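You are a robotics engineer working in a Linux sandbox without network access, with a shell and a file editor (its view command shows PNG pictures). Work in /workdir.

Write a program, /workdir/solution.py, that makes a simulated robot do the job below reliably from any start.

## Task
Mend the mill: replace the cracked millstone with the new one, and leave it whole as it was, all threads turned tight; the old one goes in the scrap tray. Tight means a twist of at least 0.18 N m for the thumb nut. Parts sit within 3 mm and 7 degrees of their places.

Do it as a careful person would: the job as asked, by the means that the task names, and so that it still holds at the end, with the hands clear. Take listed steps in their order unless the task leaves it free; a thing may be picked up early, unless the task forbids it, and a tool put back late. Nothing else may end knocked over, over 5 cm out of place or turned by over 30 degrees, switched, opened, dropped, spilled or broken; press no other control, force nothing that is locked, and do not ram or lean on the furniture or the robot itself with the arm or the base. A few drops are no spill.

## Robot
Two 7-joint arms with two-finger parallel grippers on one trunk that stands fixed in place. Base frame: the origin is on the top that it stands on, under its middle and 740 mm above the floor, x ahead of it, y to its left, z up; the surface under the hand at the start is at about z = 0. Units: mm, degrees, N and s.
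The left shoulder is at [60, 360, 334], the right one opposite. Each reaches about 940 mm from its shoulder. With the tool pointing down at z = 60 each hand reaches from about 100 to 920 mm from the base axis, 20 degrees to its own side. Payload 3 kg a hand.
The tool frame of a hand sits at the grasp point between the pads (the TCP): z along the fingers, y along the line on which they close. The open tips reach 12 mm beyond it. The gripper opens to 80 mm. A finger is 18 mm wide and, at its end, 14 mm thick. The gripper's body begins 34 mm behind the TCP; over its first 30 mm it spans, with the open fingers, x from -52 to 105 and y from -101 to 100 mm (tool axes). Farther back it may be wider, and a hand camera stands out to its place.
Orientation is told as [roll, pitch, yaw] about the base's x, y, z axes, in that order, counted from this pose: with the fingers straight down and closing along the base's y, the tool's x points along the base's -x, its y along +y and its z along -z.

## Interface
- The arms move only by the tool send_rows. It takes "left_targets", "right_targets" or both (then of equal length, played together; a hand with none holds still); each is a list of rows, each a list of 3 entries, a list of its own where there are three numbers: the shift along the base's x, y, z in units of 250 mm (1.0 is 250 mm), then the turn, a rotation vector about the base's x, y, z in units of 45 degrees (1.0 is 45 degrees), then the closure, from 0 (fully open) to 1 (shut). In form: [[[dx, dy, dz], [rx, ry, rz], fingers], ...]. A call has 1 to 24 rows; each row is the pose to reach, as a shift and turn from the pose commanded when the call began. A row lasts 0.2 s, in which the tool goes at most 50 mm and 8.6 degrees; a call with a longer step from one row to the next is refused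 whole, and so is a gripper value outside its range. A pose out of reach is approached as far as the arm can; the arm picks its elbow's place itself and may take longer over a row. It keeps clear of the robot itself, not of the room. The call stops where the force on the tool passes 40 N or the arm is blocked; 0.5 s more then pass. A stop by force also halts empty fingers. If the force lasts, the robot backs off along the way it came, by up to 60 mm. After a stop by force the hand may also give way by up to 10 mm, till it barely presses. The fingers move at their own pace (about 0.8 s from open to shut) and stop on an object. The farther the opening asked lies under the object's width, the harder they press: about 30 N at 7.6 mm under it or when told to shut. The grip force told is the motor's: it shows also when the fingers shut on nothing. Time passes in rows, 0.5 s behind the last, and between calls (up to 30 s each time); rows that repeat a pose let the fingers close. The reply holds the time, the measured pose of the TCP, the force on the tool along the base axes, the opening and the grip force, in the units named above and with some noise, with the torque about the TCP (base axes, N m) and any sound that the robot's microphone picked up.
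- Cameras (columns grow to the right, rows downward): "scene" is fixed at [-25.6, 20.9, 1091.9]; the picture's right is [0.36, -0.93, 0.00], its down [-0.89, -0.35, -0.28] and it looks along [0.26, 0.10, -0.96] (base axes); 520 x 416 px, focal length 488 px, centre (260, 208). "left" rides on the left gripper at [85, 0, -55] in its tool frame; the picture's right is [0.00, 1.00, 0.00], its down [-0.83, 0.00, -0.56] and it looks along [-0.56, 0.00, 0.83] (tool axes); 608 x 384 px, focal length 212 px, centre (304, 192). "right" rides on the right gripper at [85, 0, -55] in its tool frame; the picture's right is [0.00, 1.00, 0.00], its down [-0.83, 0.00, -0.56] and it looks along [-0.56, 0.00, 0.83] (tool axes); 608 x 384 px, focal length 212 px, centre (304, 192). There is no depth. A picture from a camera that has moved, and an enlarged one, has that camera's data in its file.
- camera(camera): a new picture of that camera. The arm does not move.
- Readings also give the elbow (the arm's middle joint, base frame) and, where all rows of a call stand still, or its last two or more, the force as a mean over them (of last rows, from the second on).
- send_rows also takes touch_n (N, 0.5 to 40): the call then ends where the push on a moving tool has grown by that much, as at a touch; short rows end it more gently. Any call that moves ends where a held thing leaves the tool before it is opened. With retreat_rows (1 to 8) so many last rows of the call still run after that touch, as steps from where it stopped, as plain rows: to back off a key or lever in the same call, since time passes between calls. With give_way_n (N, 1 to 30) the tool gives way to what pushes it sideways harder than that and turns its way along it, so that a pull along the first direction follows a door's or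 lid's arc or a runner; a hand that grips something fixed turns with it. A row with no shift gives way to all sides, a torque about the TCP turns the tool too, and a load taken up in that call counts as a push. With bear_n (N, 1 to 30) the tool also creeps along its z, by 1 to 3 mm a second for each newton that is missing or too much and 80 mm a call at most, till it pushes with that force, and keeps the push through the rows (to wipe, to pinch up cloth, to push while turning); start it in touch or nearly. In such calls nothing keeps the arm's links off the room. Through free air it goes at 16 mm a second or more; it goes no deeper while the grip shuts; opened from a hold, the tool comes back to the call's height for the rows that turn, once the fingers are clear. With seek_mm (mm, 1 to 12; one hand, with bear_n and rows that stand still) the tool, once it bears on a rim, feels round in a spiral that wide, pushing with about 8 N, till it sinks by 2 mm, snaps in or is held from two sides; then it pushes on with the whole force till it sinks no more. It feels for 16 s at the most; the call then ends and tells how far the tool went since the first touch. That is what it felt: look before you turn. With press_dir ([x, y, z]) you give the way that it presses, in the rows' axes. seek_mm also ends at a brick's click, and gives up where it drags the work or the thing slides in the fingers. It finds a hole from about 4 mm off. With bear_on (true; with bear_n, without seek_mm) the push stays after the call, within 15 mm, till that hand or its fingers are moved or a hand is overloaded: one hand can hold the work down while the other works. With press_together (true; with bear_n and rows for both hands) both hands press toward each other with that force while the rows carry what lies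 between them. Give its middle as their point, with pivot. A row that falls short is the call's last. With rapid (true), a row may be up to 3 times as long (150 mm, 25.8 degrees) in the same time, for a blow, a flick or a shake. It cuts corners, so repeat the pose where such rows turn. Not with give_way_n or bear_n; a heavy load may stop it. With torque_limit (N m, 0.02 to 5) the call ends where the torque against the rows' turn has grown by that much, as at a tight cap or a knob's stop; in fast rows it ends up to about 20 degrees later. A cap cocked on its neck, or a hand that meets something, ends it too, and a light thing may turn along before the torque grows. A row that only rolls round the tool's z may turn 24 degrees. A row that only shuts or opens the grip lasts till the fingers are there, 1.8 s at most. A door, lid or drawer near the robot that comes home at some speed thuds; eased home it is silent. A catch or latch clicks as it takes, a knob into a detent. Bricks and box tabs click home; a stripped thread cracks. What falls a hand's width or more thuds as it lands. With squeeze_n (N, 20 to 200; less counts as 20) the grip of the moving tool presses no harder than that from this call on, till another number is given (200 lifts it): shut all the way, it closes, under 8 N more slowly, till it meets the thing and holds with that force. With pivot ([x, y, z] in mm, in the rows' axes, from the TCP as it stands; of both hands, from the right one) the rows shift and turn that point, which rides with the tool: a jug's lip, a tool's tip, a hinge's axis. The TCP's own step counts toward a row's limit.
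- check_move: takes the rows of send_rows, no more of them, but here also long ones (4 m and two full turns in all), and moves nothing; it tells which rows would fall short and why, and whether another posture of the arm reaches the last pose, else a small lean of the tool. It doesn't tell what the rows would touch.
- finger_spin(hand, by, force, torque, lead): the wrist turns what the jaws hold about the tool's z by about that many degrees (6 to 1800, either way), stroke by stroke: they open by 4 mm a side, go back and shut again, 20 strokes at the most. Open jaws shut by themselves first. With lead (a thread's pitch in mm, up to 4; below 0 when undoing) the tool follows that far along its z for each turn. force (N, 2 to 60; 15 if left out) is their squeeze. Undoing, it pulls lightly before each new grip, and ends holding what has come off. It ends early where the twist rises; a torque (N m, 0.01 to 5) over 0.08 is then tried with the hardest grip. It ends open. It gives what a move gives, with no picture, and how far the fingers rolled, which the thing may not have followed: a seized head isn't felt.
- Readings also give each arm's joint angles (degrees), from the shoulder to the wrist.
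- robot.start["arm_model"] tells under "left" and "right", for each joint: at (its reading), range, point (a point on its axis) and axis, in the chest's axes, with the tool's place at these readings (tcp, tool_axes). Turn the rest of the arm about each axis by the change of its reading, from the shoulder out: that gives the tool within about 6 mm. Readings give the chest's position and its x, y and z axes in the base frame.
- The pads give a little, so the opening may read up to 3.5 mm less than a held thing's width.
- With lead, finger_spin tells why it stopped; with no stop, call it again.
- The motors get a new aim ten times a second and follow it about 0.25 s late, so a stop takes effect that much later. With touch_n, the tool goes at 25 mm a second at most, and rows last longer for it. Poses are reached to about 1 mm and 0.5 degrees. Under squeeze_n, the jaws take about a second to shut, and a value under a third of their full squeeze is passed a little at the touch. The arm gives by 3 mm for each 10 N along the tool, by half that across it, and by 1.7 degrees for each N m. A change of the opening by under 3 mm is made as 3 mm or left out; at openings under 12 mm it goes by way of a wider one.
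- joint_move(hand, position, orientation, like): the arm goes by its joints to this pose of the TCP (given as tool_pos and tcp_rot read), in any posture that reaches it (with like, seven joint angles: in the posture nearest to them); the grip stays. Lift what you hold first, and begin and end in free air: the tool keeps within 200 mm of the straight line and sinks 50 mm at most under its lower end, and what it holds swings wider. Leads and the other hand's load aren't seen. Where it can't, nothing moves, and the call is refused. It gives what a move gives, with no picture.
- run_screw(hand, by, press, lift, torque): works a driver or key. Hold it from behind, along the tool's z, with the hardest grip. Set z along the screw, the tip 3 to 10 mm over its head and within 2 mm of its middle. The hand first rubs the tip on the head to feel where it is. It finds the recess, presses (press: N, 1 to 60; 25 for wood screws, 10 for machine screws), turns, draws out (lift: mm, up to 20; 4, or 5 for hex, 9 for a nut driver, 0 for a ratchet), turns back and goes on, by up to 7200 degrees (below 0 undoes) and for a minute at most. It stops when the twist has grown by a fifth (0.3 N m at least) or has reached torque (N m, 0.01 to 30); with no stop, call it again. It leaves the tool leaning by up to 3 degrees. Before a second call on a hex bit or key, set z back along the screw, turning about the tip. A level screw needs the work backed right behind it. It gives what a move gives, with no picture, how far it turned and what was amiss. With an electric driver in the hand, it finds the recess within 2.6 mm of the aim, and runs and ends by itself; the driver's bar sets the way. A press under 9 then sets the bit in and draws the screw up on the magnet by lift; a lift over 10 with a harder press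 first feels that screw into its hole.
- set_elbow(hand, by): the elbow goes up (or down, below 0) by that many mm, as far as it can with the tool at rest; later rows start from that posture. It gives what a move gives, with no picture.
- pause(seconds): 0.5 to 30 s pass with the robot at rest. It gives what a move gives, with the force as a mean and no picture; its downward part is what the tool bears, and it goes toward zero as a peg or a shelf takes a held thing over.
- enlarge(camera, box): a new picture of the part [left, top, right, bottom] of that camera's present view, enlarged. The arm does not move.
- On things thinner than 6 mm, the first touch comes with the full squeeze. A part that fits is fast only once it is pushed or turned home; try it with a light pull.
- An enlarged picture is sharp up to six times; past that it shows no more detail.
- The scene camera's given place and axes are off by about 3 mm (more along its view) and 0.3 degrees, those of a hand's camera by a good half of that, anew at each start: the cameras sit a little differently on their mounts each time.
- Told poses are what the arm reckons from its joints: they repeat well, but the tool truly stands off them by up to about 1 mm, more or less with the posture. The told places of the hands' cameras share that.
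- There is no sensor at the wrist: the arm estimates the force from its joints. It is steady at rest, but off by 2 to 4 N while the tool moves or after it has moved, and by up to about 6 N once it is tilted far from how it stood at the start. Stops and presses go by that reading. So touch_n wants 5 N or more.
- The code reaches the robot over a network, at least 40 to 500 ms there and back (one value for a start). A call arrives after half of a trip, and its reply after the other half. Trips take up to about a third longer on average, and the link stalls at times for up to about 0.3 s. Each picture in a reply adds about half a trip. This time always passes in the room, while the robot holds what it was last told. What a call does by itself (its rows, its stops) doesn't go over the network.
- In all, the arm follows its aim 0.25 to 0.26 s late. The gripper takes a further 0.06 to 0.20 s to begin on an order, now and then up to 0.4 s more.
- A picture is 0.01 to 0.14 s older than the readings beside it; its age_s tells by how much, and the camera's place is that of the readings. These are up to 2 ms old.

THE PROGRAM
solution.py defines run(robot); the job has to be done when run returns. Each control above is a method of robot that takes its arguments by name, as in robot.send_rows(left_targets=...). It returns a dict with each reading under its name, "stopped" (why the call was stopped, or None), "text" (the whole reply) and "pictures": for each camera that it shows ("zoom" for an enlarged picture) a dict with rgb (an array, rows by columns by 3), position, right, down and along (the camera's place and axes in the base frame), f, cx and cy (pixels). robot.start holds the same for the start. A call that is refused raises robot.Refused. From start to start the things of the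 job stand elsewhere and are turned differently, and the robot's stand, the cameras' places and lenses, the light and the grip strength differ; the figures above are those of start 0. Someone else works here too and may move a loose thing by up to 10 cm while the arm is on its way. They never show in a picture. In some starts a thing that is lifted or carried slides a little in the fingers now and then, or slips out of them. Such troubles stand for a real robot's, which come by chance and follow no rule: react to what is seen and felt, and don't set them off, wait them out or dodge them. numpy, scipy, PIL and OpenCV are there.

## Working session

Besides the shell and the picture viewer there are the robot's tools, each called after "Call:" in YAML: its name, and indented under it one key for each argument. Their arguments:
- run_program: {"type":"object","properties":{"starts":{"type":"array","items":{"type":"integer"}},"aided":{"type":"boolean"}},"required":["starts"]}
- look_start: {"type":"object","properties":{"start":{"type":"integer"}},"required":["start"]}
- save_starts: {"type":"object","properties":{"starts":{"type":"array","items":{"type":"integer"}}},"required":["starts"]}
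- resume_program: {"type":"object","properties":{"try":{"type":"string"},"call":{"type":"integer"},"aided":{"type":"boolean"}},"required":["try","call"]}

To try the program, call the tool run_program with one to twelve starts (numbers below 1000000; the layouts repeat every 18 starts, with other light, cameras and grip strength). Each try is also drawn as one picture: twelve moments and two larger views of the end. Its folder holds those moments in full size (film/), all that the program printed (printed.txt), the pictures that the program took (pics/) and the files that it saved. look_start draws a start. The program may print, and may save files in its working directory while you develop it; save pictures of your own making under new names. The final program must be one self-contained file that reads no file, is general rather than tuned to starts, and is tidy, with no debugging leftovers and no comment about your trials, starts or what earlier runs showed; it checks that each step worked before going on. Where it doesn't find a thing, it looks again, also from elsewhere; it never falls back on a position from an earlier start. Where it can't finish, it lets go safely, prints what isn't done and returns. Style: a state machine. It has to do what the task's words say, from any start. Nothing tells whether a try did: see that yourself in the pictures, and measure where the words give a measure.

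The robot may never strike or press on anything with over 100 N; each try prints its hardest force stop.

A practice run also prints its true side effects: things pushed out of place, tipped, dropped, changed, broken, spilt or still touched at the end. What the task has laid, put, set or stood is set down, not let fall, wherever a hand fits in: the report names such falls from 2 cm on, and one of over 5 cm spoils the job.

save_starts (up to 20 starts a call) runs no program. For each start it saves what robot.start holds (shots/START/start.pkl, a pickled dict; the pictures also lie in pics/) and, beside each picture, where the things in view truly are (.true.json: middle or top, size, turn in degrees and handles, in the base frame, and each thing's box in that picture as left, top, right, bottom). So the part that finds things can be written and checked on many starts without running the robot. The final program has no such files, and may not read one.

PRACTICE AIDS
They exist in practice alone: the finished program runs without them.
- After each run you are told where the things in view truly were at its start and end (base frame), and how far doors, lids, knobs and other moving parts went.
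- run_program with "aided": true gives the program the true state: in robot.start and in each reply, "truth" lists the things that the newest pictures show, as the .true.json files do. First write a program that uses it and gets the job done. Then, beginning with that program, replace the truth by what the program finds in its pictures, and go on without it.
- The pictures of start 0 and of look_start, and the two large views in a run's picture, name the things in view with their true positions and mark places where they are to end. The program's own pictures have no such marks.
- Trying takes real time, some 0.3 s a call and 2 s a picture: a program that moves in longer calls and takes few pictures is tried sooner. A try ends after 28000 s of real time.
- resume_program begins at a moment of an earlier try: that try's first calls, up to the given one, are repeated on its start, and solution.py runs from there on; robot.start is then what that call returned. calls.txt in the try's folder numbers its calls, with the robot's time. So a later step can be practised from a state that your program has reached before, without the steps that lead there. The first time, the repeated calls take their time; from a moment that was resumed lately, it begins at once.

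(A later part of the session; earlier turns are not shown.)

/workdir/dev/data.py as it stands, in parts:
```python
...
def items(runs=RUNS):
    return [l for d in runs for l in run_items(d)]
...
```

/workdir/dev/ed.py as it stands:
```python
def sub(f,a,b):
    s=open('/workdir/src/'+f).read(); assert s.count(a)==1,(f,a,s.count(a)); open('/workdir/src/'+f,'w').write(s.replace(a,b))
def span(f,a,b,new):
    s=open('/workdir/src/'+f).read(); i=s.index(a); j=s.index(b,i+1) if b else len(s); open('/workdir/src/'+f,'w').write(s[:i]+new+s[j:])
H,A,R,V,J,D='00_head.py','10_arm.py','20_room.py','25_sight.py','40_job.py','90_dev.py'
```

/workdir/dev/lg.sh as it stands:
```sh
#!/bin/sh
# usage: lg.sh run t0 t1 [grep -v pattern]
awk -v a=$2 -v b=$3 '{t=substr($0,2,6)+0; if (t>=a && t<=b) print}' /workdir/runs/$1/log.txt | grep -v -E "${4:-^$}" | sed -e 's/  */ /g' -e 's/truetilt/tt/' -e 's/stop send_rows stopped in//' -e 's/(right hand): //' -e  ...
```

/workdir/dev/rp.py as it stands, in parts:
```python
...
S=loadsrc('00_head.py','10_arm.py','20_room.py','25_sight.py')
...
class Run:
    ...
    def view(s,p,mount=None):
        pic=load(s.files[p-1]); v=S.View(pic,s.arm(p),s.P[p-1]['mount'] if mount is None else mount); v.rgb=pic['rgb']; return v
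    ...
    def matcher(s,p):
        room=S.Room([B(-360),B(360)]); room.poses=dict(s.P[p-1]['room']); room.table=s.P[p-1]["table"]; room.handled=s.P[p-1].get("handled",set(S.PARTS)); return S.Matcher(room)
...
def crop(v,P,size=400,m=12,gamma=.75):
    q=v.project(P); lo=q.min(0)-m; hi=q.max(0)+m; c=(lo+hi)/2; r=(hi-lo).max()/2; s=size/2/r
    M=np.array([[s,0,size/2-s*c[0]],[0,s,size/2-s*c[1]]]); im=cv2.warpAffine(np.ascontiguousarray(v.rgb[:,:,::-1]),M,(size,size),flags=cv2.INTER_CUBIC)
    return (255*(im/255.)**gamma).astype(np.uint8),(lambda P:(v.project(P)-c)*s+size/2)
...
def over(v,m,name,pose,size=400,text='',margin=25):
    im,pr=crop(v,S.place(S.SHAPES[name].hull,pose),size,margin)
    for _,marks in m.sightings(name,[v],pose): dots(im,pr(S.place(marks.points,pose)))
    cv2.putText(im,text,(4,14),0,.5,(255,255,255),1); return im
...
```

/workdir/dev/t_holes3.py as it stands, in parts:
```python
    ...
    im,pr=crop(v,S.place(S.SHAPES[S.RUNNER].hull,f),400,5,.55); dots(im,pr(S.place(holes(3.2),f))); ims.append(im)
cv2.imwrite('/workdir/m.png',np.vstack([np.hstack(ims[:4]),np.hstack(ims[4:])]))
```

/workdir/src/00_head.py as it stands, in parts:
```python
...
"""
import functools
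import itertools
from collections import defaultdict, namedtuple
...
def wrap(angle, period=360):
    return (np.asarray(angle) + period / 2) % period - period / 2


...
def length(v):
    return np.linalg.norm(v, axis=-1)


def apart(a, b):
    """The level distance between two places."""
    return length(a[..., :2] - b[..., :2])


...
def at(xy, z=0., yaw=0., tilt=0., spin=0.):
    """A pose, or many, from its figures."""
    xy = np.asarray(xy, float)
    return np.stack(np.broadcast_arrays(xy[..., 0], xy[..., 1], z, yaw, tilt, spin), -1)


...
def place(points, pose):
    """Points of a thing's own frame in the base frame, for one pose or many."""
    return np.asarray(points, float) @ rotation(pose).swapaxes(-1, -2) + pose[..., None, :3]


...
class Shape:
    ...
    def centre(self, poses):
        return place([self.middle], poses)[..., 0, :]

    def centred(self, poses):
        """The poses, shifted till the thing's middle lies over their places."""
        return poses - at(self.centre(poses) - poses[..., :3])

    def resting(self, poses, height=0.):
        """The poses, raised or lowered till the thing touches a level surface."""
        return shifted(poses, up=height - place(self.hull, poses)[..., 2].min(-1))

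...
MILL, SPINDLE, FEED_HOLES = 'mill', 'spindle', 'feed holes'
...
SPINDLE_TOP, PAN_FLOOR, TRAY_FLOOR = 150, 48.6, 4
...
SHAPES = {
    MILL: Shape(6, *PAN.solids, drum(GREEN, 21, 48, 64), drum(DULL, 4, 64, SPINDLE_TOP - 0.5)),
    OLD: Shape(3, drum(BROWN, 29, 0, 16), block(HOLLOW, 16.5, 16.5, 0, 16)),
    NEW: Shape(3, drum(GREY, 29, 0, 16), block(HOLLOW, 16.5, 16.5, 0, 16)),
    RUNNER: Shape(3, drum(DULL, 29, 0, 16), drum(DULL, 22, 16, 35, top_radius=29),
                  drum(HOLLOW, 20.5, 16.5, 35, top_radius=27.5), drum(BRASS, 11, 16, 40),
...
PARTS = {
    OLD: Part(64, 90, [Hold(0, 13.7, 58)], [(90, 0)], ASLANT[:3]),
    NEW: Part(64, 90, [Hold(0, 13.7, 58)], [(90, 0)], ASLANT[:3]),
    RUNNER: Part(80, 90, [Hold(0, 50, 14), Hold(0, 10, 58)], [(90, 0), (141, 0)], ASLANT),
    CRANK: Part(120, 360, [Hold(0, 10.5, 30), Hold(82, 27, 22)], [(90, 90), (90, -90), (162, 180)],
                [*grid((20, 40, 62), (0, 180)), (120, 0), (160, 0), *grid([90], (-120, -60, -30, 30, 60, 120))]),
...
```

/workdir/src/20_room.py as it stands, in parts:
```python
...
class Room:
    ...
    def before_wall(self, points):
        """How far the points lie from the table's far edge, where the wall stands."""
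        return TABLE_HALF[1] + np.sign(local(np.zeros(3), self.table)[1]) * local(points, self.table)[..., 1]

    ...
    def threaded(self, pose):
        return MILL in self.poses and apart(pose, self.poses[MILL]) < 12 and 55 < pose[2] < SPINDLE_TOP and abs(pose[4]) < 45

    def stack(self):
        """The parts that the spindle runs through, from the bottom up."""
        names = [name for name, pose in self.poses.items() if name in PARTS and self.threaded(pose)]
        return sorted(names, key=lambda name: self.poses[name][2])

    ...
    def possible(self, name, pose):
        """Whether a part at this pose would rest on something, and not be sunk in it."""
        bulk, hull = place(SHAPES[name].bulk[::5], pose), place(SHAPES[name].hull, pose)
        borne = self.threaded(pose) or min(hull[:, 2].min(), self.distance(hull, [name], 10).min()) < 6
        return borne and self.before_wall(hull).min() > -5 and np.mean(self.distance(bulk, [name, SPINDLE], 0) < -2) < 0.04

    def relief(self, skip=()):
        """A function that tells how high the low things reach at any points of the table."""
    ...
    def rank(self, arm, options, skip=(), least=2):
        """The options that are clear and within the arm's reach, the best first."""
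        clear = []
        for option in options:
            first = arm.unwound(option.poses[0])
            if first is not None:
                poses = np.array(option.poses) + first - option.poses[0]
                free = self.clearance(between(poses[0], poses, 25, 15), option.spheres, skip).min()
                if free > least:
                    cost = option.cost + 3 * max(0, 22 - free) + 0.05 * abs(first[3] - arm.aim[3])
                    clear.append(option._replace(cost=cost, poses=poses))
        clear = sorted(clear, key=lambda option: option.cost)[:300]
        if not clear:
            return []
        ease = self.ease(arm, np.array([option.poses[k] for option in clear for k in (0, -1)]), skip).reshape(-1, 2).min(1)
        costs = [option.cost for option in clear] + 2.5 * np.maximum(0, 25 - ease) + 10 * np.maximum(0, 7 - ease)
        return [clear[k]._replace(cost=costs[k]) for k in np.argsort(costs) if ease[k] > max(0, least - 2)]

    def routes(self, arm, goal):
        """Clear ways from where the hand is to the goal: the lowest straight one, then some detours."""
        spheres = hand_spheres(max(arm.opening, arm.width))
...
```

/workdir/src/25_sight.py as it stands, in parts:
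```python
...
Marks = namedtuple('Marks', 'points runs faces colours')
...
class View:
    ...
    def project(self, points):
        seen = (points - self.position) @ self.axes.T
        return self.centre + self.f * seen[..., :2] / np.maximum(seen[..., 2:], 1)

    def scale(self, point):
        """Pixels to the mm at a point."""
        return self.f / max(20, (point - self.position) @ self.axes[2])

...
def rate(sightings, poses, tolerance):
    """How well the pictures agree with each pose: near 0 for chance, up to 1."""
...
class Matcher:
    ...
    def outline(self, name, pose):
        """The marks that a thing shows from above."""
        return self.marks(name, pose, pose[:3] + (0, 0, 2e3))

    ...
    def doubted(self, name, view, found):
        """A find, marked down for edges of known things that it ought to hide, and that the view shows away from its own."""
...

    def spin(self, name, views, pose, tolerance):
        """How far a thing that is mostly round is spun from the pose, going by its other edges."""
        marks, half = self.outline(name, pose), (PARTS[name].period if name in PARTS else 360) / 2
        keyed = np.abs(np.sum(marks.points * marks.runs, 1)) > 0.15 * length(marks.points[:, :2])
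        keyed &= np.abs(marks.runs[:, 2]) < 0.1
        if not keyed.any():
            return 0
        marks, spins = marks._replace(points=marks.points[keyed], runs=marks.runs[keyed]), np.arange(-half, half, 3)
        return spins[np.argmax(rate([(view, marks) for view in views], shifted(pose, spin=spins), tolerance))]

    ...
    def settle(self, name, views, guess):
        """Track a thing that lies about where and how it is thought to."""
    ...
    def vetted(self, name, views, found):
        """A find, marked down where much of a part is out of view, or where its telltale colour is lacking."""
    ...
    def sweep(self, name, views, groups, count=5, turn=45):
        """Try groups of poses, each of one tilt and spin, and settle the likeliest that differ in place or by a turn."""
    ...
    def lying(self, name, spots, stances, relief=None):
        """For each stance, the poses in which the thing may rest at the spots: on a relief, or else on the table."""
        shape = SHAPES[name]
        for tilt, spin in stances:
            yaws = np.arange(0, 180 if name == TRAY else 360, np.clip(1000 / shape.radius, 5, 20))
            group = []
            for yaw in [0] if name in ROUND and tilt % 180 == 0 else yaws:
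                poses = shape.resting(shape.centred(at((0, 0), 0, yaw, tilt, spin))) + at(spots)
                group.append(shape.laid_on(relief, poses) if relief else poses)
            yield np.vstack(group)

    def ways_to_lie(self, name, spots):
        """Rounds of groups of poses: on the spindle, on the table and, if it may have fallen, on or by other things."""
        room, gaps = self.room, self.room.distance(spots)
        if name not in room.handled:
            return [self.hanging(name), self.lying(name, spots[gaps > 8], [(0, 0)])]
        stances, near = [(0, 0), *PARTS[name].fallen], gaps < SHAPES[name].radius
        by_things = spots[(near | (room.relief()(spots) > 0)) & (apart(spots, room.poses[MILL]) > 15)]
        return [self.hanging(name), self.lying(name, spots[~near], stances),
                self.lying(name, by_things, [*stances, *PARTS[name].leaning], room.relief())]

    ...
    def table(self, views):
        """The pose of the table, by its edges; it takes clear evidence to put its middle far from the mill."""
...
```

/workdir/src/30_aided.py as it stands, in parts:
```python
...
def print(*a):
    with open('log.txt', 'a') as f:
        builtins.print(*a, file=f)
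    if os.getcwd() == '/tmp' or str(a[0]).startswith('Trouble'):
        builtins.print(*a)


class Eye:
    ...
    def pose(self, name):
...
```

```bash
cd /workdir/dev && ./lg.sh 050_start97 172 400 'travel' ; cat > t97.py <<'E'
from rp import *
r=Run('050_start97')
ims=[]
for p in range(17,38):
    v=r.view(p); m=r.matcher(p)
    mill=m.room.poses[S.MILL]
    if r.P[p-1]['kind']=='camera' or p in (18,19,28,37):
        im,pr=crop(v,S.place(S.SHAPES[S.MILL].hull,mill),400,25)
        cv2.putText(im,f"{p} {r.P[p-1]['kind']}",(4,14),0,.5,(255,255,255),1); ims.append(im)
print([t for t in r.P[17]['truth'] if 'runner' in t['name']])
cv2.imwrite('/workdir/m.png',np.vstack([np.hstack((ims+[0*ims[0]]*4)[k:k+4]) for k in range(0,len(ims),4)]))
E
python t97.py
```

```text
[ 172.8 c101 p 16] SEARCH runner 
[ 176.5 c105 p 17] sweep runner [0.16] [310.4 48.3 71.5 0 0 -5.9] ERR [-35.6 40.3 19 ] yaw 41.1 tt 90
[ 176.5 c106 p 18] sweep runner [0.27, 0.25, 0.24, 0.23, 0.22, 0.22, 0.17, 0.17, 0.16, 0.16, 0.16, 0.15, 0.14, 0.14, 0.13, 0.11, 0.11, 0.1, 0.1, 0.04] [304.9 30.2 132.1 2
[ 176.5 c106 p 18] identify runner 0.08 [309.5 48.9 60.1 0 0 11.2] ERR [-36.5 40.9 7.6] yaw -31.8 tt 90
[ 176.5 c106 p 18] sweep runner [0.0, 0.0, 0.0, 0.0, 0.0, 0.0] [672.5 -59.1 45.4 180.1 139.4 -29 ] ERR [326.5 -67.1 -7.1] yaw 18.1 tt 90
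[ 176.5 c106 p 18] sweep runner [0.27, 0.26, 0.2, 0.0, 0.0, 0.0] [307.1 44.9 132.2 50 172 -10.3] ERR [-38.9 36.9 79.7] yaw -3.3 tt 90
[ 176.5 c107 p 19] sweep runner [0.19, 0.18, 0.17, 0.16, 0.16, 0.15, 0.15, 0.14, 0.12, 0.12, 0.11, 0.11, 0.11, 0.11, 0.1, 0.1, 0.08, 0.07, 0.07, 0.07] [375.3 161.7 54.3 6
[ 176.5 c107 p 19] identify runner -0.02 [375.3 161.7 54.3 67.3 117.3 30 ] ERR [ 29.3 153.7 1.8] yaw -35.7 tt 90
[ 176.5 c108 p 20] sweep runner [0.19, 0.17, 0.17, 0.16, 0.15, 0.14, 0.13, 0.12, 0.12, 0.12, 0.12, 0.11, 0.1, 0.1, 0.1, 0.07, 0.07, 0.04, 0.03, 0.0] [ 243.7 -131.1 57.8 2
[ 176.5 c108 p 20] identify runner 0.13 [ 254.3 -121 46.2 219.4 121.3 -18.4] ERR [ -91.7 -129 -6.3] yaw -22.0 tt 90
[ 176.5 c108 p 20] hunt runner 0.13 [ 254.3 -121 46.2 219.4 121.3 -18.4] ERR [ -91.7 -129 -6.3] yaw -22.0 tt 90
[ 218.9 c111 p 21] sweep runner [0.18] [310 53.7 81.7 0 0 43.3] ERR [-36 45.7 29.2] yaw 0.3 tt 90
[ 218.9 c112 p 22] sweep runner [0.33, 0.31, 0.3, 0.26, 0.23, 0.23, 0.22, 0.22, 0.21, 0.21, 0.18, 0.17, 0.15, 0.15, 0.14, 0.13, 0.11, 0.11, 0.09, 0.05] [317.5 68.3 132.2 
[ 218.9 c112 p 22] identify runner 0.01 [310.4 55 81.8 0 0 74.4] ERR [-35.6 47 29.3] yaw 31.4 tt 90
[ 218.9 c112 p 22] sweep runner [0.0, 0.0, 0.0, 0.0, 0.0, 0.0] [678.5 -26.1 45.1 181.4 135.8 -23.6] ERR [332.5 -34.1 -7.4] yaw 24.8 tt 90
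[ 218.9 c112 p 22] sweep runner [0.29, 0.0, 0.0, 0.0, 0.0, 0.0] [378.2 180.6 16 0 0 -20 ] ERR [ 32.2 172.6 -36.5] yaw 27.0 tt 90
[ 218.9 c113 p 23] sweep runner [0.27, 0.2, 0.17, 0.16, 0.15, 0.15, 0.15, 0.15, 0.15, 0.14, 0.13, 0.13, 0.13, 0.12, 0.11, 0.1, 0.1, 0.08, 0.08, 0.07] [379.2 183.8 68.3 26
[ 218.9 c113 p 23] identify runner 0.11 [388.2 182.5 24.7 205.6 12.3 42.4] ERR [ 42.2 174.5 -27.8] yaw 25.0 tt 90
[ 218.9 c113 p 23] hunt runner 0.11 [388.2 182.5 24.7 205.6 12.3 42.4] ERR [ 42.2 174.5 -27.8] yaw 25.0 tt 90
[ 253.0 c116 p 24] sweep runner [0.0] [308.7 50.5 106.1 0 0 -63.1] ERR [-37.3 42.5 53.6] yaw -16.1 tt 90
[ 253.0 c116 p 24] sweep runner [0.0, -0.0, 0.0, 0.0, 0.0, 0.0] [227.3 145.8 46.8 313.4 134.4 -8.9] ERR [-118.7 137.8 -5.7] yaw -8.6 tt 90
[ 253.0 c116 p 24] sweep runner [0.24, 0.21, 0.04, 0.0, 0.0, 0.0] [385.6 178.4 16.5 321.2 25.9 18.1] ERR [ 39.6 170.4 -36 ] yaw 26.3 tt 90
[ 253.0 c117 p 25] sweep runner [0.2, 0.19, 0.18, 0.18, 0.17, 0.16, 0.16, 0.15, 0.15, 0.13, 0.13, 0.12, 0.12, 0.12, 0.11, 0.1, 0.1, 0.1, 0.08, 0.07] [402.6 170.4 59.5 338
[ 253.0 c117 p 25] identify runner 0.01 [393.4 173.2 14.4 320.5 15.9 14.6] ERR [ 47.4 165.2 -38.1] yaw 22.0 tt 90
[ 253.0 c118 p 26] sweep runner [0.2, 0.2, 0.19, 0.18, 0.14, 0.14, 0.14, 0.13, 0.13, 0.13, 0.12, 0.12, 0.12, 0.11, 0.09, 0.07, 0.06, 0.06, 0.03, 0.0] [348.6 78.5 109.2 12
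[ 253.0 c118 p 26] identify runner 0.13 [365.1 74.1 109.9 171.7 154.1 10.8] ERR [19.1 66.1 57.4] yaw -40.5 tt 90
[ 253.0 c118 p 26] hunt runner 0.13 [365.1 74.1 109.9 171.7 154.1 10.8] ERR [19.1 66.1 57.4] yaw -40.5 tt 90
[ 284.2 c121 p 27] sweep runner [0.0] [308.8 48.1 133 0 0 5.4] ERR [-37.2 40.1 80.5] yaw -37.6 tt 90
[ 284.2 c121 p 27] sweep runner [0.34, 0.0, 0.0, 0.0, 0.0, 0.0] [379.7 3.2 46.2 332.6 142 -27.4] ERR [33.7 -4.8 -6.3] yaw -7.8 tt 90
[ 284.2 c122 p 28] sweep runner [0.28, 0.16, 0.15, 0.15, 0.14, 0.14, 0.13, 0.13, 0.12, 0.12, 0.11, 0.1, 0.09, 0.07, 0.07, 0.05, 0.05, 0.02, 0.0, 0.0] [376.4 15.2 32.7 309
[ 284.2 c122 p 28] identify runner 0.27 [376.4 15.2 32.7 309.7 77.1 25.8] ERR [ 30.4 7.2 -19.8] yaw 22.4 tt 90
[ 284.2 c122 p 28] sweep runner [0.1, 0.06, 0.0, 0.0, 0.0, 0.0] [ 227.1 -177 48.7 68.3 116.4 2.6] ERR [-118.9 -185 -3.8] yaw 27.9 tt 90
[ 284.2 c122 p 28] hunt runner 0.27 [376.4 15.2 32.7 309.7 77.1 25.8] ERR [ 30.4 7.2 -19.8] yaw 22.4 tt 90
[ 311.8 c125 p 29] sweep runner [] [] []
[ 311.8 c125 p 29] sweep runner [0.25, 0.13, 0.0, 0.0, 0.0, 0.0] [ 576.4 -645.8 45.9 286.6 137.9 -55.1] ERR [ 230.4 -653.8 -6.6] yaw 8.5 tt 90
[ 311.8 c126 p 30] sweep runner [0.2, 0.18, 0.17, 0.15, 0.15, 0.14, 0.13, 0.12, 0.12, 0.11, 0.1, 0.1, 0.1, 0.1, 0.08, 0.08, 0.07, 0.06, 0.04, 0.0] [ 577.3 -645.3 45.7 284
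[ 311.8 c126 p 30] identify runner 0.20 [ 577.3 -645.3 45.7 284.8 141.1 2.4] ERR [ 231.3 -653.3 -6.8] yaw -25.8 tt 90
[ 311.8 c126 p 30] sweep runner [0.24, 0.12, 0.0, 0.0, 0.0, 0.0] [ 296.2 -188.7 62.8 146.1 167.3 2.7] ERR [ -49.8 -196.7 10.3] yaw 15.7 tt 90
[ 311.8 c127 p 31] sweep runner [0.22, 0.22, 0.21, 0.18, 0.16, 0.16, 0.15, 0.15, 0.14, 0.14, 0.12, 0.11, 0.11, 0.11, 0.1, 0.1, 0.1, 0.02, 0.01, 0.0] [ 317.5 -195.4 74.5 1
[ 311.8 c127 p 31] identify runner 0.02 [ 317.5 -195.4 74.5 175.4 142.3 -74 ] ERR [ -28.5 -203.4 22 ] yaw -31.7 tt 90
[ 311.8 c127 p 31] hunt runner 0.20 [ 577.3 -645.3 45.7 284.8 141.1 2.4] ERR [ 231.3 -653.3 -6.8] yaw -25.8 tt 90
[ 338.9 c130 p 32] sweep runner [0.05] [308.1 52.3 80 0 0 205.3] ERR [-37.9 44.3 27.5] yaw -17.7 tt 90
[ 338.9 c130 p 32] sweep runner [0.12, 0.11, 0.1, 0.09, 0.0, 0.0] [445.5 689.7 45.9 270.5 140.7 26 ] ERR [ 99.5 681.7 -6.6] yaw -16.5 tt 90
[ 338.9 c130 p 32] sweep runner [0.29, 0.28, 0.13, 0.02, 0.0, 0.0] [384.1 199.1 57.7 7.1 161.8 -46.3] ERR [ 38.1 191.1 5.2] yaw 7.7 tt 90
[ 338.9 c131 p 33] sweep runner [0.22, 0.18, 0.18, 0.17, 0.17, 0.17, 0.16, 0.14, 0.14, 0.13, 0.13, 0.12, 0.12, 0.11, 0.11, 0.09, 0.09, 0.09, 0.07, 0.07] [387.7 203.8 58.2
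[ 338.9 c131 p 33] identify runner -0.02 [387.7 203.8 58.2 98.5 167.8 11.6] ERR [ 41.7 195.8 5.7] yaw -22.8 tt 90
[ 338.9 c132 p 34] sweep runner [0.26, 0.21, 0.21, 0.21, 0.2, 0.17, 0.17, 0.17, 0.15, 0.15, 0.14, 0.14, 0.11, 0.11, 0.1, 0.09, 0.08, 0.08, 0.07, 0.06] [325.5 89.1 116.8 1
[ 338.9 c132 p 34] identify runner -0.09 [325.5 89.1 116.8 140.3 171.5 7.4] ERR [-20.5 81.1 64.3] yaw 14.7 tt 90
[ 338.9 c132 p 34] hunt runner 0.00 None
[ 372.6 c141 p 35] sweep runner [0.03] [305.3 51.1 65.7 0 0 -85.1] ERR [-40.7 43.1 13.2] yaw -38.1 tt 90
[ 372.6 c141 p 35] sweep runner [0.0, 0.0, 0.0, 0.0, 0.0, 0.0] [367.6 597 45.7 179.6 130.2 10.2] ERR [ 21.6 589 -6.8] yaw -33.2 tt 90
[ 372.6 c141 p 35] sweep runner [0.21, 0.07, 0.0, 0.0, 0.0, 0.0] [ 45.6 -43.8 45.7 272.7 146.5 34.9] ERR [-300.4 -51.8 -6.8] yaw -5.4 tt 90
[ 372.6 c142 p 36] sweep runner [0.15, 0.15, 0.15, 0.15, 0.13, 0.13, 0.13, 0.11, 0.1, 0.09, 0.09, 0.09, 0.09, 0.08, 0.06, 0.06, 0.06, 0.05, 0.02, 0.01] [ 44.6 -40.5 52.7 
[ 372.6 c142 p 36] identify runner 0.15 [ 44.6 -40.5 52.7 272.7 163.2 5.4] ERR [-301.4 -48.5 0.2] yaw -34.9 tt 90
[ 372.6 c142 p 36] hunt runner 0.15 [ 44.6 -40.5 52.7 272.7 163.2 5.4] ERR [-301.4 -48.5 0.2] yaw -34.9 tt 90
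[ 372.6 c142 p 36] APPROACH cracked 
[ 391.9 c145 p 37] check cracked 0.59 [308.5 50.4 62.4 -90 0 0.1] ERR [-1.5 0.4 -1.6] yaw 0.1 tt 0
[ 395.4 c148 p 37]  row 3 touch [311.2 49.4 105.8] 80.0
[ 395.4 c148 p 37] TROUBLE the fingers did not get down to the cracked
[ 395.4 c148 p 37] RECOVER cracked fitting
[ 397.9 c151 p 37] APPROACH cracked 
[{'name': 'runner stone', 'centre': [346.0, 8.0, 79.0], 'size': [58.0, 58.0, 53.0], 'yaw': -137.0, 'tilt': 90, 'foot_top_z': [38.0, 119.0]}]
```

View /workdir/m.png

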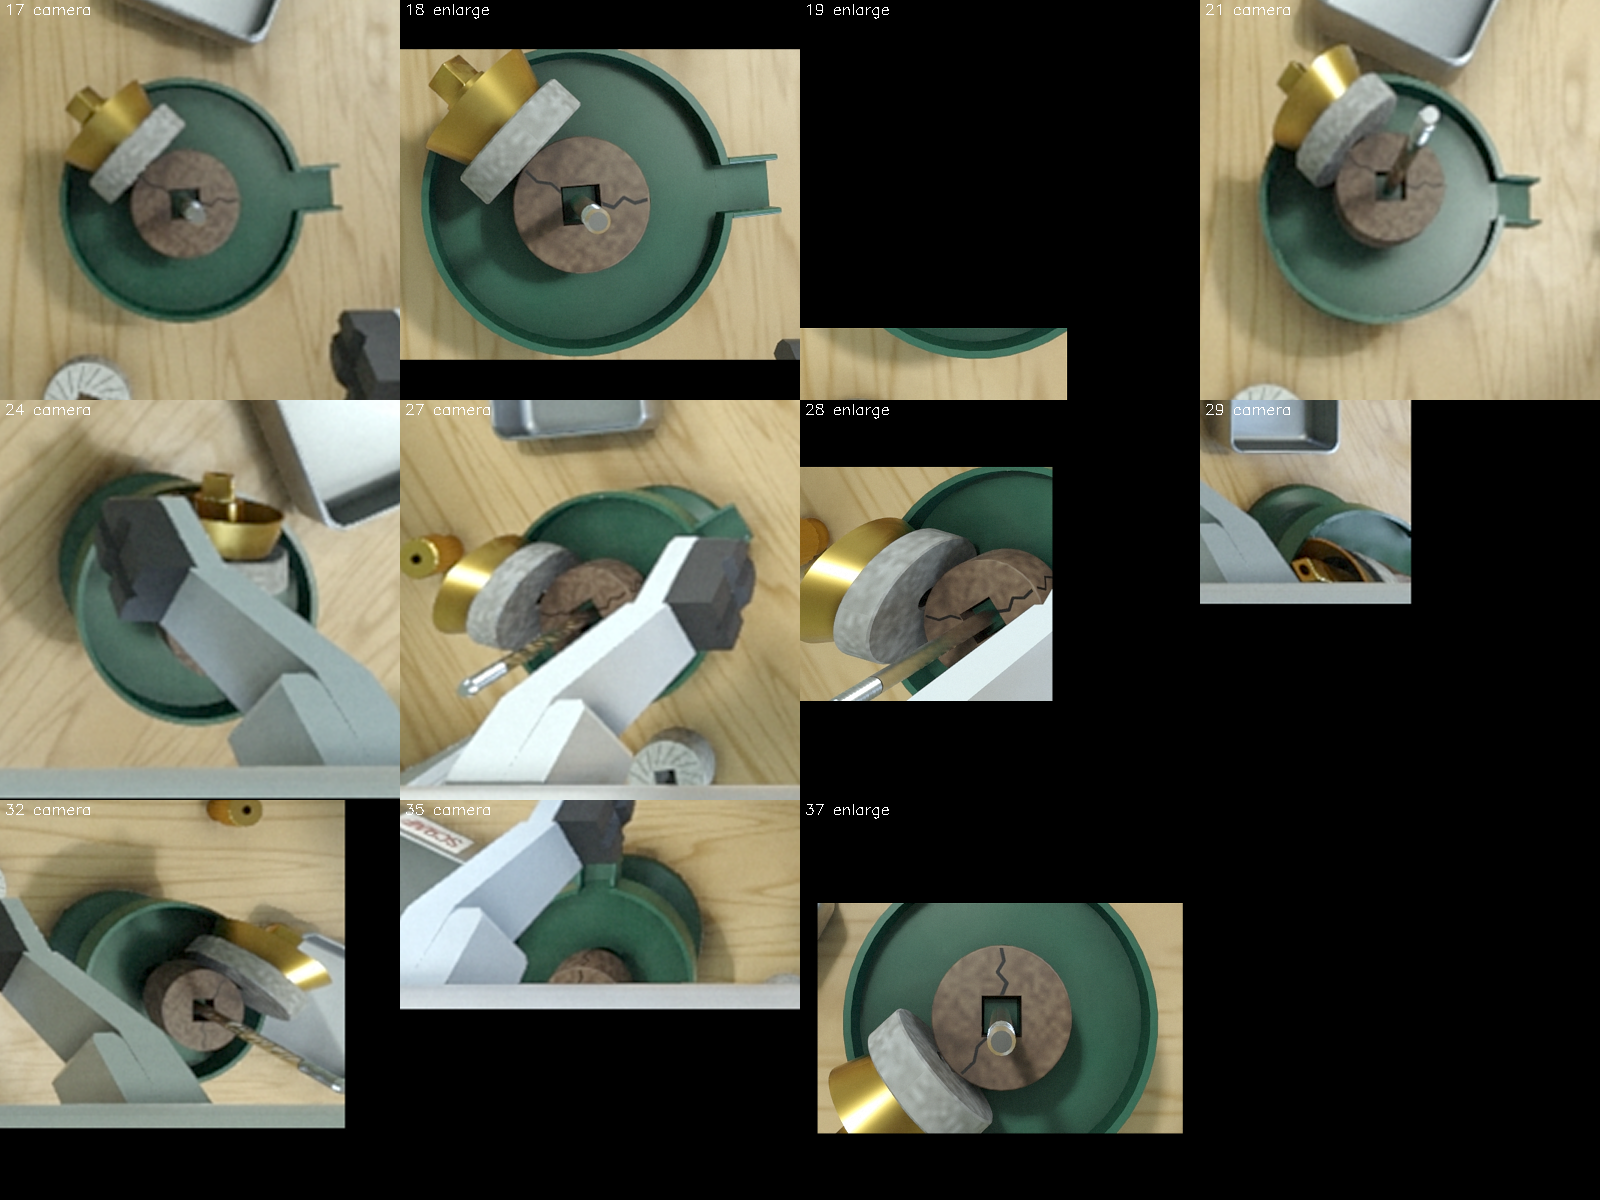

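```bash
cd /workdir/dev && cat > t97b.py <<'E'
from rp import *
from scipy import ndimage
r=Run('050_start97'); n=S.RUNNER; sh=S.SHAPES[n]
for p in (17,18,21,27,28):
    v=r.view(p); m=r.matcher(p)
    true=sh.centred(S.at((346,8),79,-47,90,0)); true[2]=79
    f=m.vetted(n,[v],m.settle(n,[v],true)); print(p,'true',f,m.room.possible(n,f.pose),m.doubted(n,v,f).score)
    spots=m.spots(n,[v]); 
    G=[np.vstack(list(g)) if k else None for k,g in enumerate(m.ways_to_lie(n,spots))]
    P=G[2]; d=S.length(sh.centre(P)-sh.centre(f.pose))+np.abs(S.wrap(P[:,3:5]-f.pose[3:5])).sum(1)/3
    print('  nearest',len(P),P[np.argsort(d)[:3]],np.sort(d)[:3], 'spot',S.apart(spots,sh.centre(f.pose)).min())
E
python t97b.py
```

```text
17 true Found(pose=array([326. ,  28. ,  78.7, -47.8,  90.9, -67. ]), score=np.float64(0.528058675379223)) True 0.528058675379223
  nearest 361850 [[329.7  22.   86.4 320.   90.    0. ]
 [324.7  17.   86.4 320.   90.    0. ]
 [336.8  27.9  86.4 300.   90.    0. ]] [13.7 14.6 15.1] spot 2.0406614160222944
18 true Found(pose=array([326. ,  27.9,  78.5, -47.7,  90.4, -42.8]), score=np.float64(0.5862360085181756)) True 0.5862360085181756
  nearest 30362 [[329.7  22.   86.4 320.   90.    0. ]
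 [324.7  17.   86.4 320.   90.    0. ]
 [336.8  27.9  86.4 300.   90.    0. ]] [13.4 14.3 14.9] spot 2.112659429431092
21 true Found(pose=array([325.7,  27.8,  78.9, -47.4,  90.5, -37.1]), score=np.float64(0.4729729426703725)) True 0.4642271667041025
  nearest 345890 [[329.7  22.   86.4 320.   90.    0. ]
 [324.7  17.   86.4 320.   90.    0. ]
 [336.8  27.9  86.4 300.   90.    0. ]] [13.2 14.1 14.9] spot 2.159397206297039
27 true Found(pose=array([325.3,  26.3,  77.9, -47.7,  89.4,  17.7]), score=np.float64(0.4859808960308131)) True 0.476315507949869
  nearest 294814 [[324.7  17.   86.4 320.   90.    0. ]
 [329.7  22.   86.4 320.   90.    0. ]
 [336.8  22.9  81.6 300.   90.    0. ]] [13.5 13.6 14.5] spot 2.487818729877569
28 true Found(pose=array([326.6,  26.4,  76.7, -48.1,  88.8,  14.6]), score=np.float64(0.5676642123983227)) True 0.5529685565223084
  nearest 37615 [[329.7  22.   86.4 320.   90.    0. ]
 [336.8  22.9  81.6 300.   90.    0. ]
 [324.7  17.   86.4 320.   90.    0. ]] [14.1 14.2 14.5] spot 1.8221348463876539
```

```bash
cd /workdir/dev && cat > t98.py <<'E'
from rp import *
r=Run('050_start98'); n=S.NUT; sh=S.SHAPES[n]
print([t for t in r.P[11]['truth'] if 'nut' in t['name']], r.P[11]['table'])
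ims=[]
for p in (11,12,14,15,17,18):
    v=r.view(p); m=r.matcher(p)
    best=max((m.vetted(n,[v],m.settle(n,[v],sh.resting(sh.centred(S.at((684,-21),0,y,t,0))))) for y in (163,343) for t in (73,90,107)),key=lambda f:f.score)
    print(p,best,m.room.before_wall(best.pose[:3]),v.position)
    im,pr=crop(v,S.place(sh.hull,best.pose),400,25); ims+=[im,over(v,m,n,best.pose,400,f'{p} {best.score:.2f}')]
cv2.imwrite('/workdir/m.png',np.vstack([np.hstack((ims+[0*ims[0]]*4)[k:k+4]) for k in range(0,len(ims),4)]))
E
python t98.py
```

```text
[{'name': 'thumb nut', 'centre': [684.0, -21.0, 14.0], 'size': [30.0, 30.0, 22.0], 'yaw': -108.0, 'tilt': 107, 'foot_top_z': [-6.0, 34.0]}] [251.7 199.7   0.   89.9   0.    0. ]
11 Found(pose=array([677.5, -18.4,  14.5, 344.6, 107.8,   0. ]), score=np.float64(0.29042384509353353)) -1.388985059531251 [277.9 178.4 345.2]
12 Found(pose=array([665.5, -12.5,  23.9, 343.8, 106.6,   0. ]), score=np.float64(0.2860668283656297)) 10.710325136271479 [278.  178.5 345.1]
14 Found(pose=array([666. , -15. ,  22.9, 343.7, 105.5,   0. ]), score=np.float64(0.27620294607441614)) 10.14506037672254 [218.2  87.4 345.2]
15 Found(pose=array([674. , -14.6,  19.3, 338.4, 107.2,   0. ]), score=np.float64(0.14038626216978878)) 2.1193433463094493 [480.7 199.3 345.1]
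17 Found(pose=array([696.2, -25.3,   8.5, 167.9,  74.6,  -0. ]), score=np.float64(0.19500636252511533)) -20.028624536411655 [ 480.8 -181.3  344.9]
18 Found(pose=array([671.5, -19. ,  17.2, 344.5, 109.2,  -0. ]), score=np.float64(0.2176339336473607)) 4.6639466620679855 [ 480.7 -181.2  344.9]
```

View /workdir/m.png

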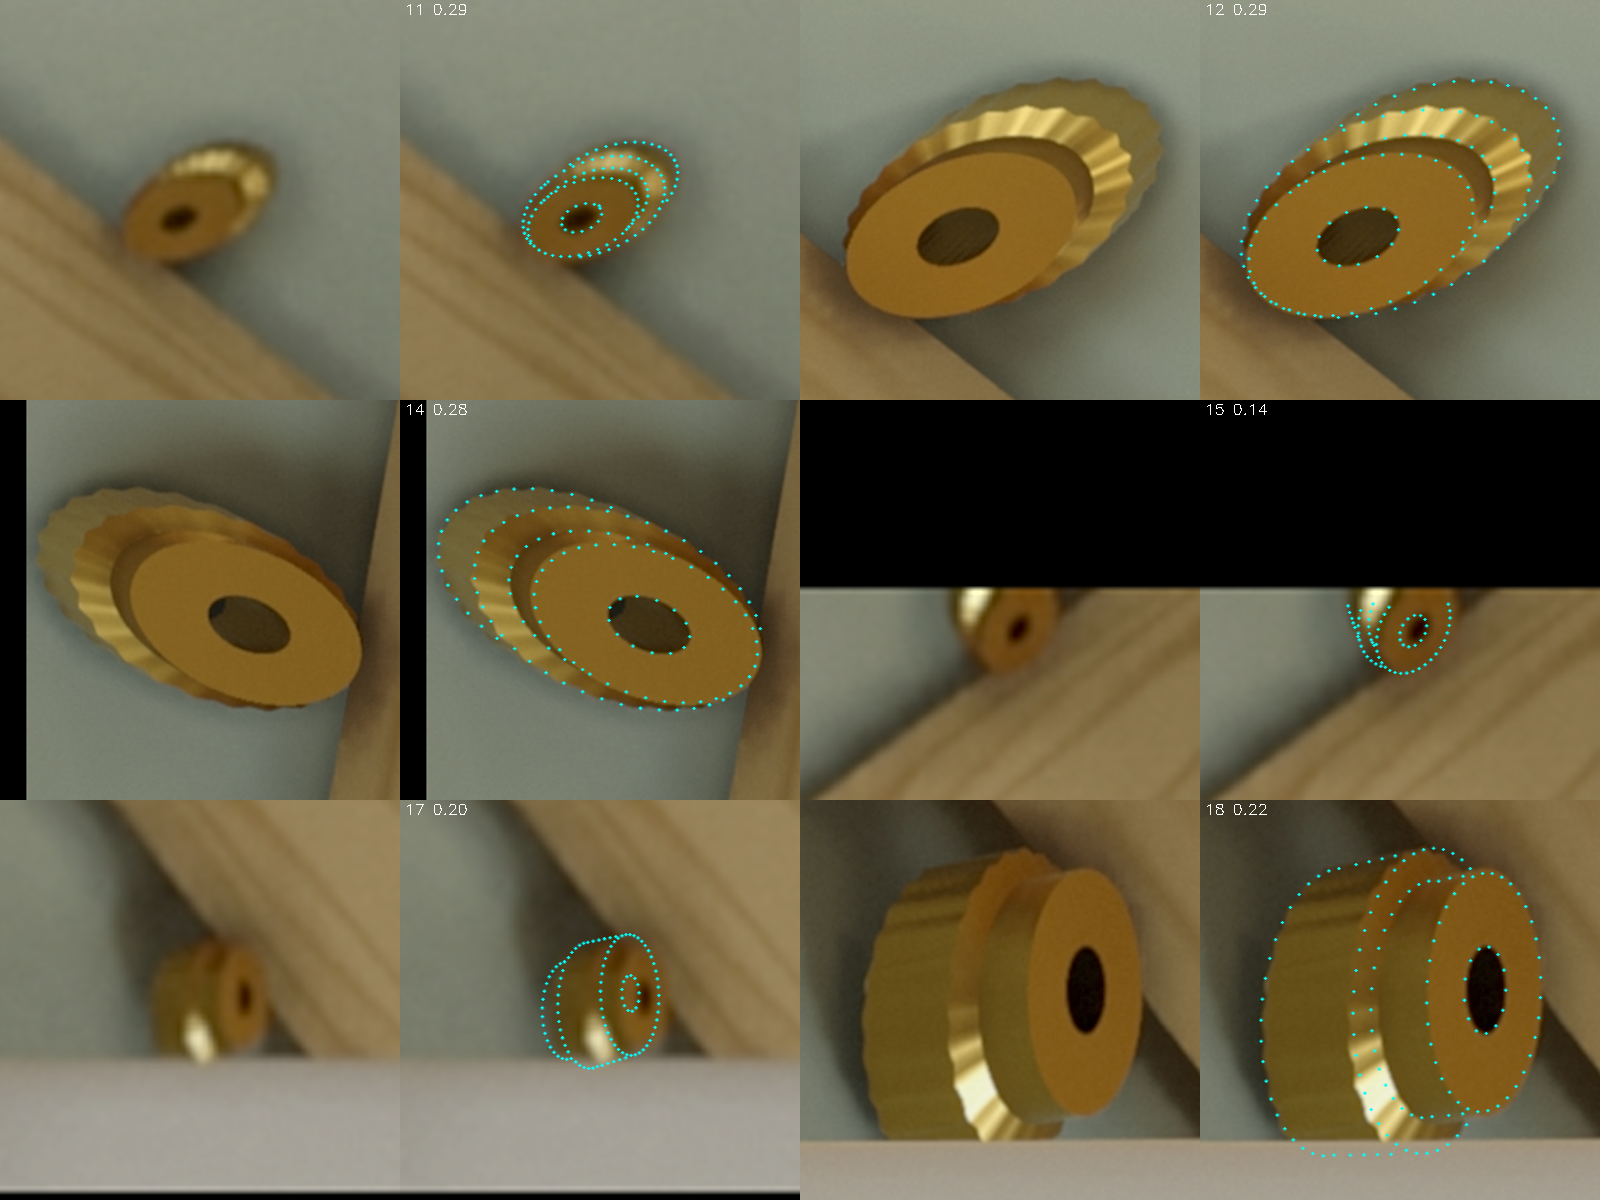

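```bash
cd /workdir && cp -r src old/src_050 && PYTHONPATH=dev python - <<'E'
from ed import *
sub(V,'''        """For each stance, the poses in which the thing may rest at the spots: on a relief, or else on the table."""
        shape = SHAPES[name]
''','''        """For each stance, the poses in which the thing may rest at the spots: on a relief, or else on table or pan."""
        shape = SHAPES[name]
        spots = at(spots, PAN_FLOOR * (apart(spots, self.room.poses[MILL]) < 66) if name in PARTS else 0)
''')
sub(V,"shape.resting(shape.centred(at((0, 0), 0, yaw, tilt, spin))) + at(spots)","shape.resting(shape.centred(at((0, 0), 0, yaw, tilt, spin))) + spots")
sub(V,'''"""Rounds of groups of poses: on the spindle, on the table and, if it may have fallen, on or by other things."""''',
 '''"""Rounds of groups of poses: on the spindle, on the table and, if it may have fallen, on or between other things."""''')
sub(V,'''                self.lying(name, by_things, [*stances, *PARTS[name].leaning], room.relief())]''',
'''                self.lying(name, by_things, [*stances, *PARTS[name].leaning], room.relief()),
                self.lying(name, by_things, stances)]''')
sub(R,"self.before_wall(hull).min() > -5 and","self.before_wall(hull).min() > -30 and")
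E
cd dev && cat t_false.py && python t_hunt.py 050_start97:17:36 050_start98:11:19
```

```text
from rp import *
r=Run('048_start129')
for p,pose in ((9,[501.1,210.,26.2,328.1,70.4,1.4]),(16,[583.4,329.9,27.1,327.9,51.5,-45.7]),(25,[548.5,239.,28.1,147.9,93.2,9.7]),(38,[526.9,202.9,28.5,147.9,90.5,9.9]),(47,[525.8,203.5,32.8,147.9,92.,-112.3]),(56,[548.3,52.1,26.7,211.7,75.4,16.6]),(3,[319.,369.8,28.7,173.6,87.,-36.1]),(8,[167.,339.1,28.2,203.7,87.1,66.8]),(6,[302.4,70.3,58.5,234.5,17.7,13.5])):
    v=r.view(p); m=r.matcher(p); pose=np.array(pose); m.room.poses.pop(S.OLD,0); t=time.time()
    f=m.identify(S.OLD,v,pose); print(p,round(f.score,2),f.pose,round(time.time()-t,1))
start97 17 runner WHOLE vis 1 tt90 0.16 | 0.00 0.00 0.00 | 0.27 0.26 0.20 | 0.33 0.27 0.05 26s
start97 21 runner WHOLE vis 1 tt90 0.18 | 0.00 0.00 0.00 | 0.29 0.00 0.00 | 0.20 0.13 0.12 24s
start97 24 runner WHOLE vis 1 tt90 0.00 | 0.00 -0.00 0.00 | 0.24 0.21 0.04 | 0.27 0.16 0.16 20s
start97 27 runner WHOLE vis 1 tt90 0.00 | 0.34 0.00 0.00 | 0.10 0.06 0.00 | 0.24 0.19 0.18 22s
start97 29 runner WHOLE vis 1 tt90  | 0.25 0.13 0.00 | 0.24 0.12 0.00 | 0.15 0.13 0.00 14s
start97 32 runner WHOLE vis 1 tt90 0.05 | 0.12 0.11 0.10 | 0.29 0.28 0.13 | 0.20 0.11 0.00 16s
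start97 35 runner WHOLE vis 0 tt90 0.03 | 0.00 0.00 0.00 | 0.21 0.07 0.00 | 0.21 0.19 0.17 13s
start98 11 thumb  WHOLE vis 1 tt107 0.06 | *0.59 *0.58 *0.57 | 0.02 0.00 0.00 | 0.03 0.00 0.00 13s
start98 13 thumb  WHOLE vis 1 tt107 0.09 | *0.51 *0.47 *0.46 | 0.00 0.00 0.00 | 0.00 0.00 0.00 13s
start98 15 thumb  WHOLE vis 1 tt107 0.00 | *0.22 *0.15 *0.15 | 0.00 0.00 0.00 | 0.00 0.00 0.00 14s
start98 16 thumb  WHOLE vis 0 tt107  | 0.05 0.03 0.01 | 0.06 0.00 0.00 | 0.00 0.00 0.00 11s
start98 17 thumb  WHOLE vis 1 tt107  | *0.37 *0.32 *0.27 | 0.03 0.00 0.00 | 0.00 0.00 0.00 11s
start98 19 thumb  WHOLE vis 0 tt107  | 0.00 0.00 0.00 | 0.00 0.00 0.00 | 0.00 0.00 0.00 8s
```

```bash
cd /workdir/dev && cat > t97c.py <<'E'
from rp import *
r=Run('050_start97'); n=S.RUNNER; sh=S.SHAPES[n]
true=np.array([326. ,  28. ,  78.7, -47.8,  90, 0.])
for p in (17,21,27):
    v=r.view(p); m=r.matcher(p)
    spots=m.spots(n,[v]); print('spots near',np.sort(S.apart(spots,sh.centre(true)))[:4])
    groups=list(m.ways_to_lie(n,spots)[3]); 
    for poses in groups:
        marks = S.Marks(*(part[::len(part) // 60 + 1] for part in m.outline(n, poses[0])))
        sc=S.rate([(v,marks)],poses,2.5); k=np.argsort(-sc)[:3]
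        print(p,len(poses),np.round(sc[k]*100),sh.centre(poses[k]).round().tolist(),poses[k,3:5].tolist())
        if poses[0,4]==90:
            d=S.length(sh.centre(poses)-sh.centre(true))+np.abs(S.wrap(poses[:,3]-true[3]))/3; k=np.argsort(d)[:4]
            print('   true',np.round(100*S.rate([(v,marks)],true[None],2.5)),np.round(sc[k]*100),poses[k].round().tolist())
    print([ (round(f.score,2),f.pose.round().tolist()) for f in m.sweep(n,[v],groups,6,360)])
E
python t97c.py
```

```text
spots near [2.  3.6 4.1 5.1]
17 5366 [30. 25. 24.] [[375.0, 175.0, 26.0], [380.0, 175.0, 26.0], [375.0, 180.0, 26.0]] [[0.0, 0.0], [0.0, 0.0], [0.0, 0.0]]
17 96588 [23. 20. 20.] [[330.0, 20.0, 77.0], [355.0, 20.0, 77.0], [485.0, 210.0, 28.0]] [[300.0, 90.0], [320.0, 90.0], [320.0, 90.0]]
   true [33.] [18. 14. 15. 10.] [[325.0, 27.0, 77.0, 320.0, 90.0, 0.0], [325.0, 22.0, 77.0, 320.0, 90.0, 0.0], [332.0, 33.0, 77.0, 300.0, 90.0, 0.0], [320.0, 27.0, 77.0, 320.0, 90.0, 0.0]]
17 96588 [34. 32. 32.] [[310.0, 65.0, 74.0], [655.0, 70.0, 25.0], [305.0, 65.0, 74.0]] [[80.0, 141.0], [180.0, 141.0], [100.0, 141.0]]
[(np.float64(0.33), [310.0, 48.0, 94.0, 105.0, 165.0, -59.0]), (np.float64(0.27), [374.0, 166.0, 46.0, 78.0, 149.0, -17.0]), (np.float64(0.05), [33.0, 0.0, 46.0, 18.0, 146.0, -15.0]), (np.float64(0.0), [673.0, 81.0, 45.0, 180.0, 139.0, 19.0]), (np.float64(0.0), [672.0, 66.0, 45.0, 181.0, 139.0, 1.0]), (np.float64(0.0), [671.0, 18.0, 47.0, 180.0, 139.0, 13.0])]
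spots near [2.  3.6 4.1 5.1]
21 4725 [39. 33. 29.] [[380.0, 185.0, 26.0], [380.0, 180.0, 26.0], [375.0, 185.0, 26.0]] [[0.0, 0.0], [0.0, 0.0], [0.0, 0.0]]
21 85050 [19. 18. 18.] [[345.0, 40.0, 77.0], [345.0, 45.0, 77.0], [470.0, 335.0, 28.0]] [[160.0, 90.0], [160.0, 90.0], [160.0, 90.0]]
   true [19.] [12.  9.  2.  1.] [[325.0, 27.0, 77.0, 320.0, 90.0, 0.0], [325.0, 22.0, 77.0, 320.0, 90.0, 0.0], [332.0, 33.0, 77.0, 300.0, 90.0, 0.0], [320.0, 27.0, 77.0, 320.0, 90.0, 0.0]]
21 85050 [34. 33. 33.] [[390.0, 185.0, 25.0], [390.0, 190.0, 25.0], [385.0, 190.0, 25.0]] [[20.0, 141.0], [40.0, 141.0], [60.0, 141.0]]
[(np.float64(0.2), [379.0, 182.0, -0.0, -0.0, -0.0, -17.0]), (np.float64(0.13), [307.0, 53.0, 95.0, 21.0, 148.0, -8.0]), (np.float64(0.12), [304.0, 41.0, 95.0, 198.0, 144.0, 40.0]), (np.float64(0.11), [297.0, 4.0, 46.0, 237.0, 143.0, 1.0]), (np.float64(0.08), [320.0, 34.0, 95.0, 243.0, 143.0, -42.0]), (np.float64(0.0), [32.0, 18.0, 46.0, 37.0, 147.0, -13.0])]
spots near [2.  3.6 4.1 5.1]
27 4284 [15. 14. 14.] [[360.0, 175.0, 26.0], [440.0, -5.0, 26.0], [315.0, 35.0, 75.0]] [[0.0, 0.0], [0.0, 0.0], [0.0, 0.0]]
27 77112 [20. 18. 18.] [[370.0, -15.0, 28.0], [60.0, -10.0, 28.0], [370.0, 5.0, 28.0]] [[280.0, 90.0], [0.0, 90.0], [300.0, 90.0]]
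   true [19.] [13. 14.  9.  6.] [[325.0, 27.0, 77.0, 320.0, 90.0, 0.0], [325.0, 22.0, 77.0, 320.0, 90.0, 0.0], [332.0, 33.0, 77.0, 300.0, 90.0, 0.0], [320.0, 27.0, 77.0, 320.0, 90.0, 0.0]]
27 77112 [25. 24. 24.] [[315.0, 35.0, 74.0], [365.0, 175.0, 25.0], [375.0, 35.0, 25.0]] [[340.0, 141.0], [20.0, 141.0], [340.0, 141.0]]
[(np.float64(0.24), [259.0, -76.0, 46.0, 5.0, 140.0, -57.0]), (np.float64(0.19), [345.0, 170.0, 46.0, 26.0, 142.0, -21.0]), (np.float64(0.18), [290.0, 51.0, 94.0, 351.0, 142.0, -28.0]), (np.float64(0.13), [42.0, -17.0, 45.0, 307.0, 155.0, -21.0]), (np.float64(0.13), [356.0, 37.0, 46.0, 343.0, 140.0, 5.0]), (np.float64(0.0), [292.0, -163.0, 45.0, 155.0, 134.0, 10.0])]
```

```bash
cd /workdir && PYTHONPATH=dev python - <<'E'
from ed import *
sub(H,"import functools\n","import copy\nimport functools\n")
sub(V,'''    def spin(self, name, views, pose, tolerance):''','''    def unexplained(self, name, view):
        """The view with the edges of all other known things masked out."""
        rest = copy.copy(view)
        rest.open = view.open.copy()
        for other, pose in self.room.poses.items():
            for _, marks in self.sightings(other, [view] * (other != name), pose):
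                ends = [view.project(place(marks.points + side * SHAPES[other].spacing * marks.runs, pose))
                        for side in (-0.5, 0.5)]
                cv2.polylines(rest.open, np.stack(ends, 1).astype(np.int32), False, 0, int(4 * view.scale(pose[:3])) + 1)
        return rest

    def spin(self, name, views, pose, tolerance):''')
sub(V,'''            return []
        for poses in groups:
            marks = Marks(*(part[::len(part) // 60 + 1] for part in self.outline(name, poses[0])))
            scores.append(rate([(view, marks) for view in views], poses, shape.spacing / 2 + 1))
''','''            return []
        masked = [self.unexplained(name, view) for view in views] if name in self.room.handled else views
        for poses in groups:
            marks = Marks(*(part[::len(part) // 60 + 1] for part in self.outline(name, poses[0])))
            sightings = [(view, marks) for view in (views if self.room.threaded(poses[0]) else masked)]
            scores.append(rate(sightings, poses, shape.spacing / 2 + 1))
''')
E
cd dev && python t_hunt.py 050_start97:17:36 && cat > t97d.py <<'E'
from rp import *
r=Run('050_start97'); n=S.RUNNER
ims=[]
for p in (17,21):
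    v=r.view(p); m=r.matcher(p); t=time.time(); u=m.unexplained(n,v); print(time.time()-t)
    im=np.ascontiguousarray(v.rgb[...,::-1]).copy(); im[u.open==0]//=3; ims.append(cv2.resize(im,None,fx=2,fy=2))
cv2.imwrite('/workdir/m.png',np.vstack(ims))
E
python t97d.py
```

```text
start97 17 runner WHOLE vis 1 tt90 0.16 | 0.00 0.00 0.00 | 0.27 0.05 0.00 | 0.33 0.05 0.00 26s
start97 21 runner WHOLE vis 1 tt90 0.18 | 0.00 0.00 0.00 | 0.00 0.00 0.00 | 0.14 0.12 0.10 26s
start97 24 runner WHOLE vis 1 tt90 0.00 | -0.00 0.00 0.00 | *0.17 0.10 0.00 | *0.32 0.15 0.10 18s
start97 27 runner WHOLE vis 1 tt90 0.00 | 0.05 0.00 0.00 | 0.16 0.06 0.00 | 0.22 0.19 0.17 20s
start97 29 runner WHOLE vis 1 tt90  | 0.25 0.13 0.00 | *0.12 0.00 0.00 | 0.26 *0.23 0.00 14s
start97 32 runner WHOLE vis 1 tt90 0.05 | 0.12 0.11 0.10 | 0.29 *0.17 0.00 | 0.21 0.12 0.06 15s
start97 35 runner WHOLE vis 0 tt90 0.03 | 0.00 0.00 0.00 | 0.21 0.00 0.00 | 0.21 0.18 0.15 14s
0.08293533325195312
0.08079338073730469
```

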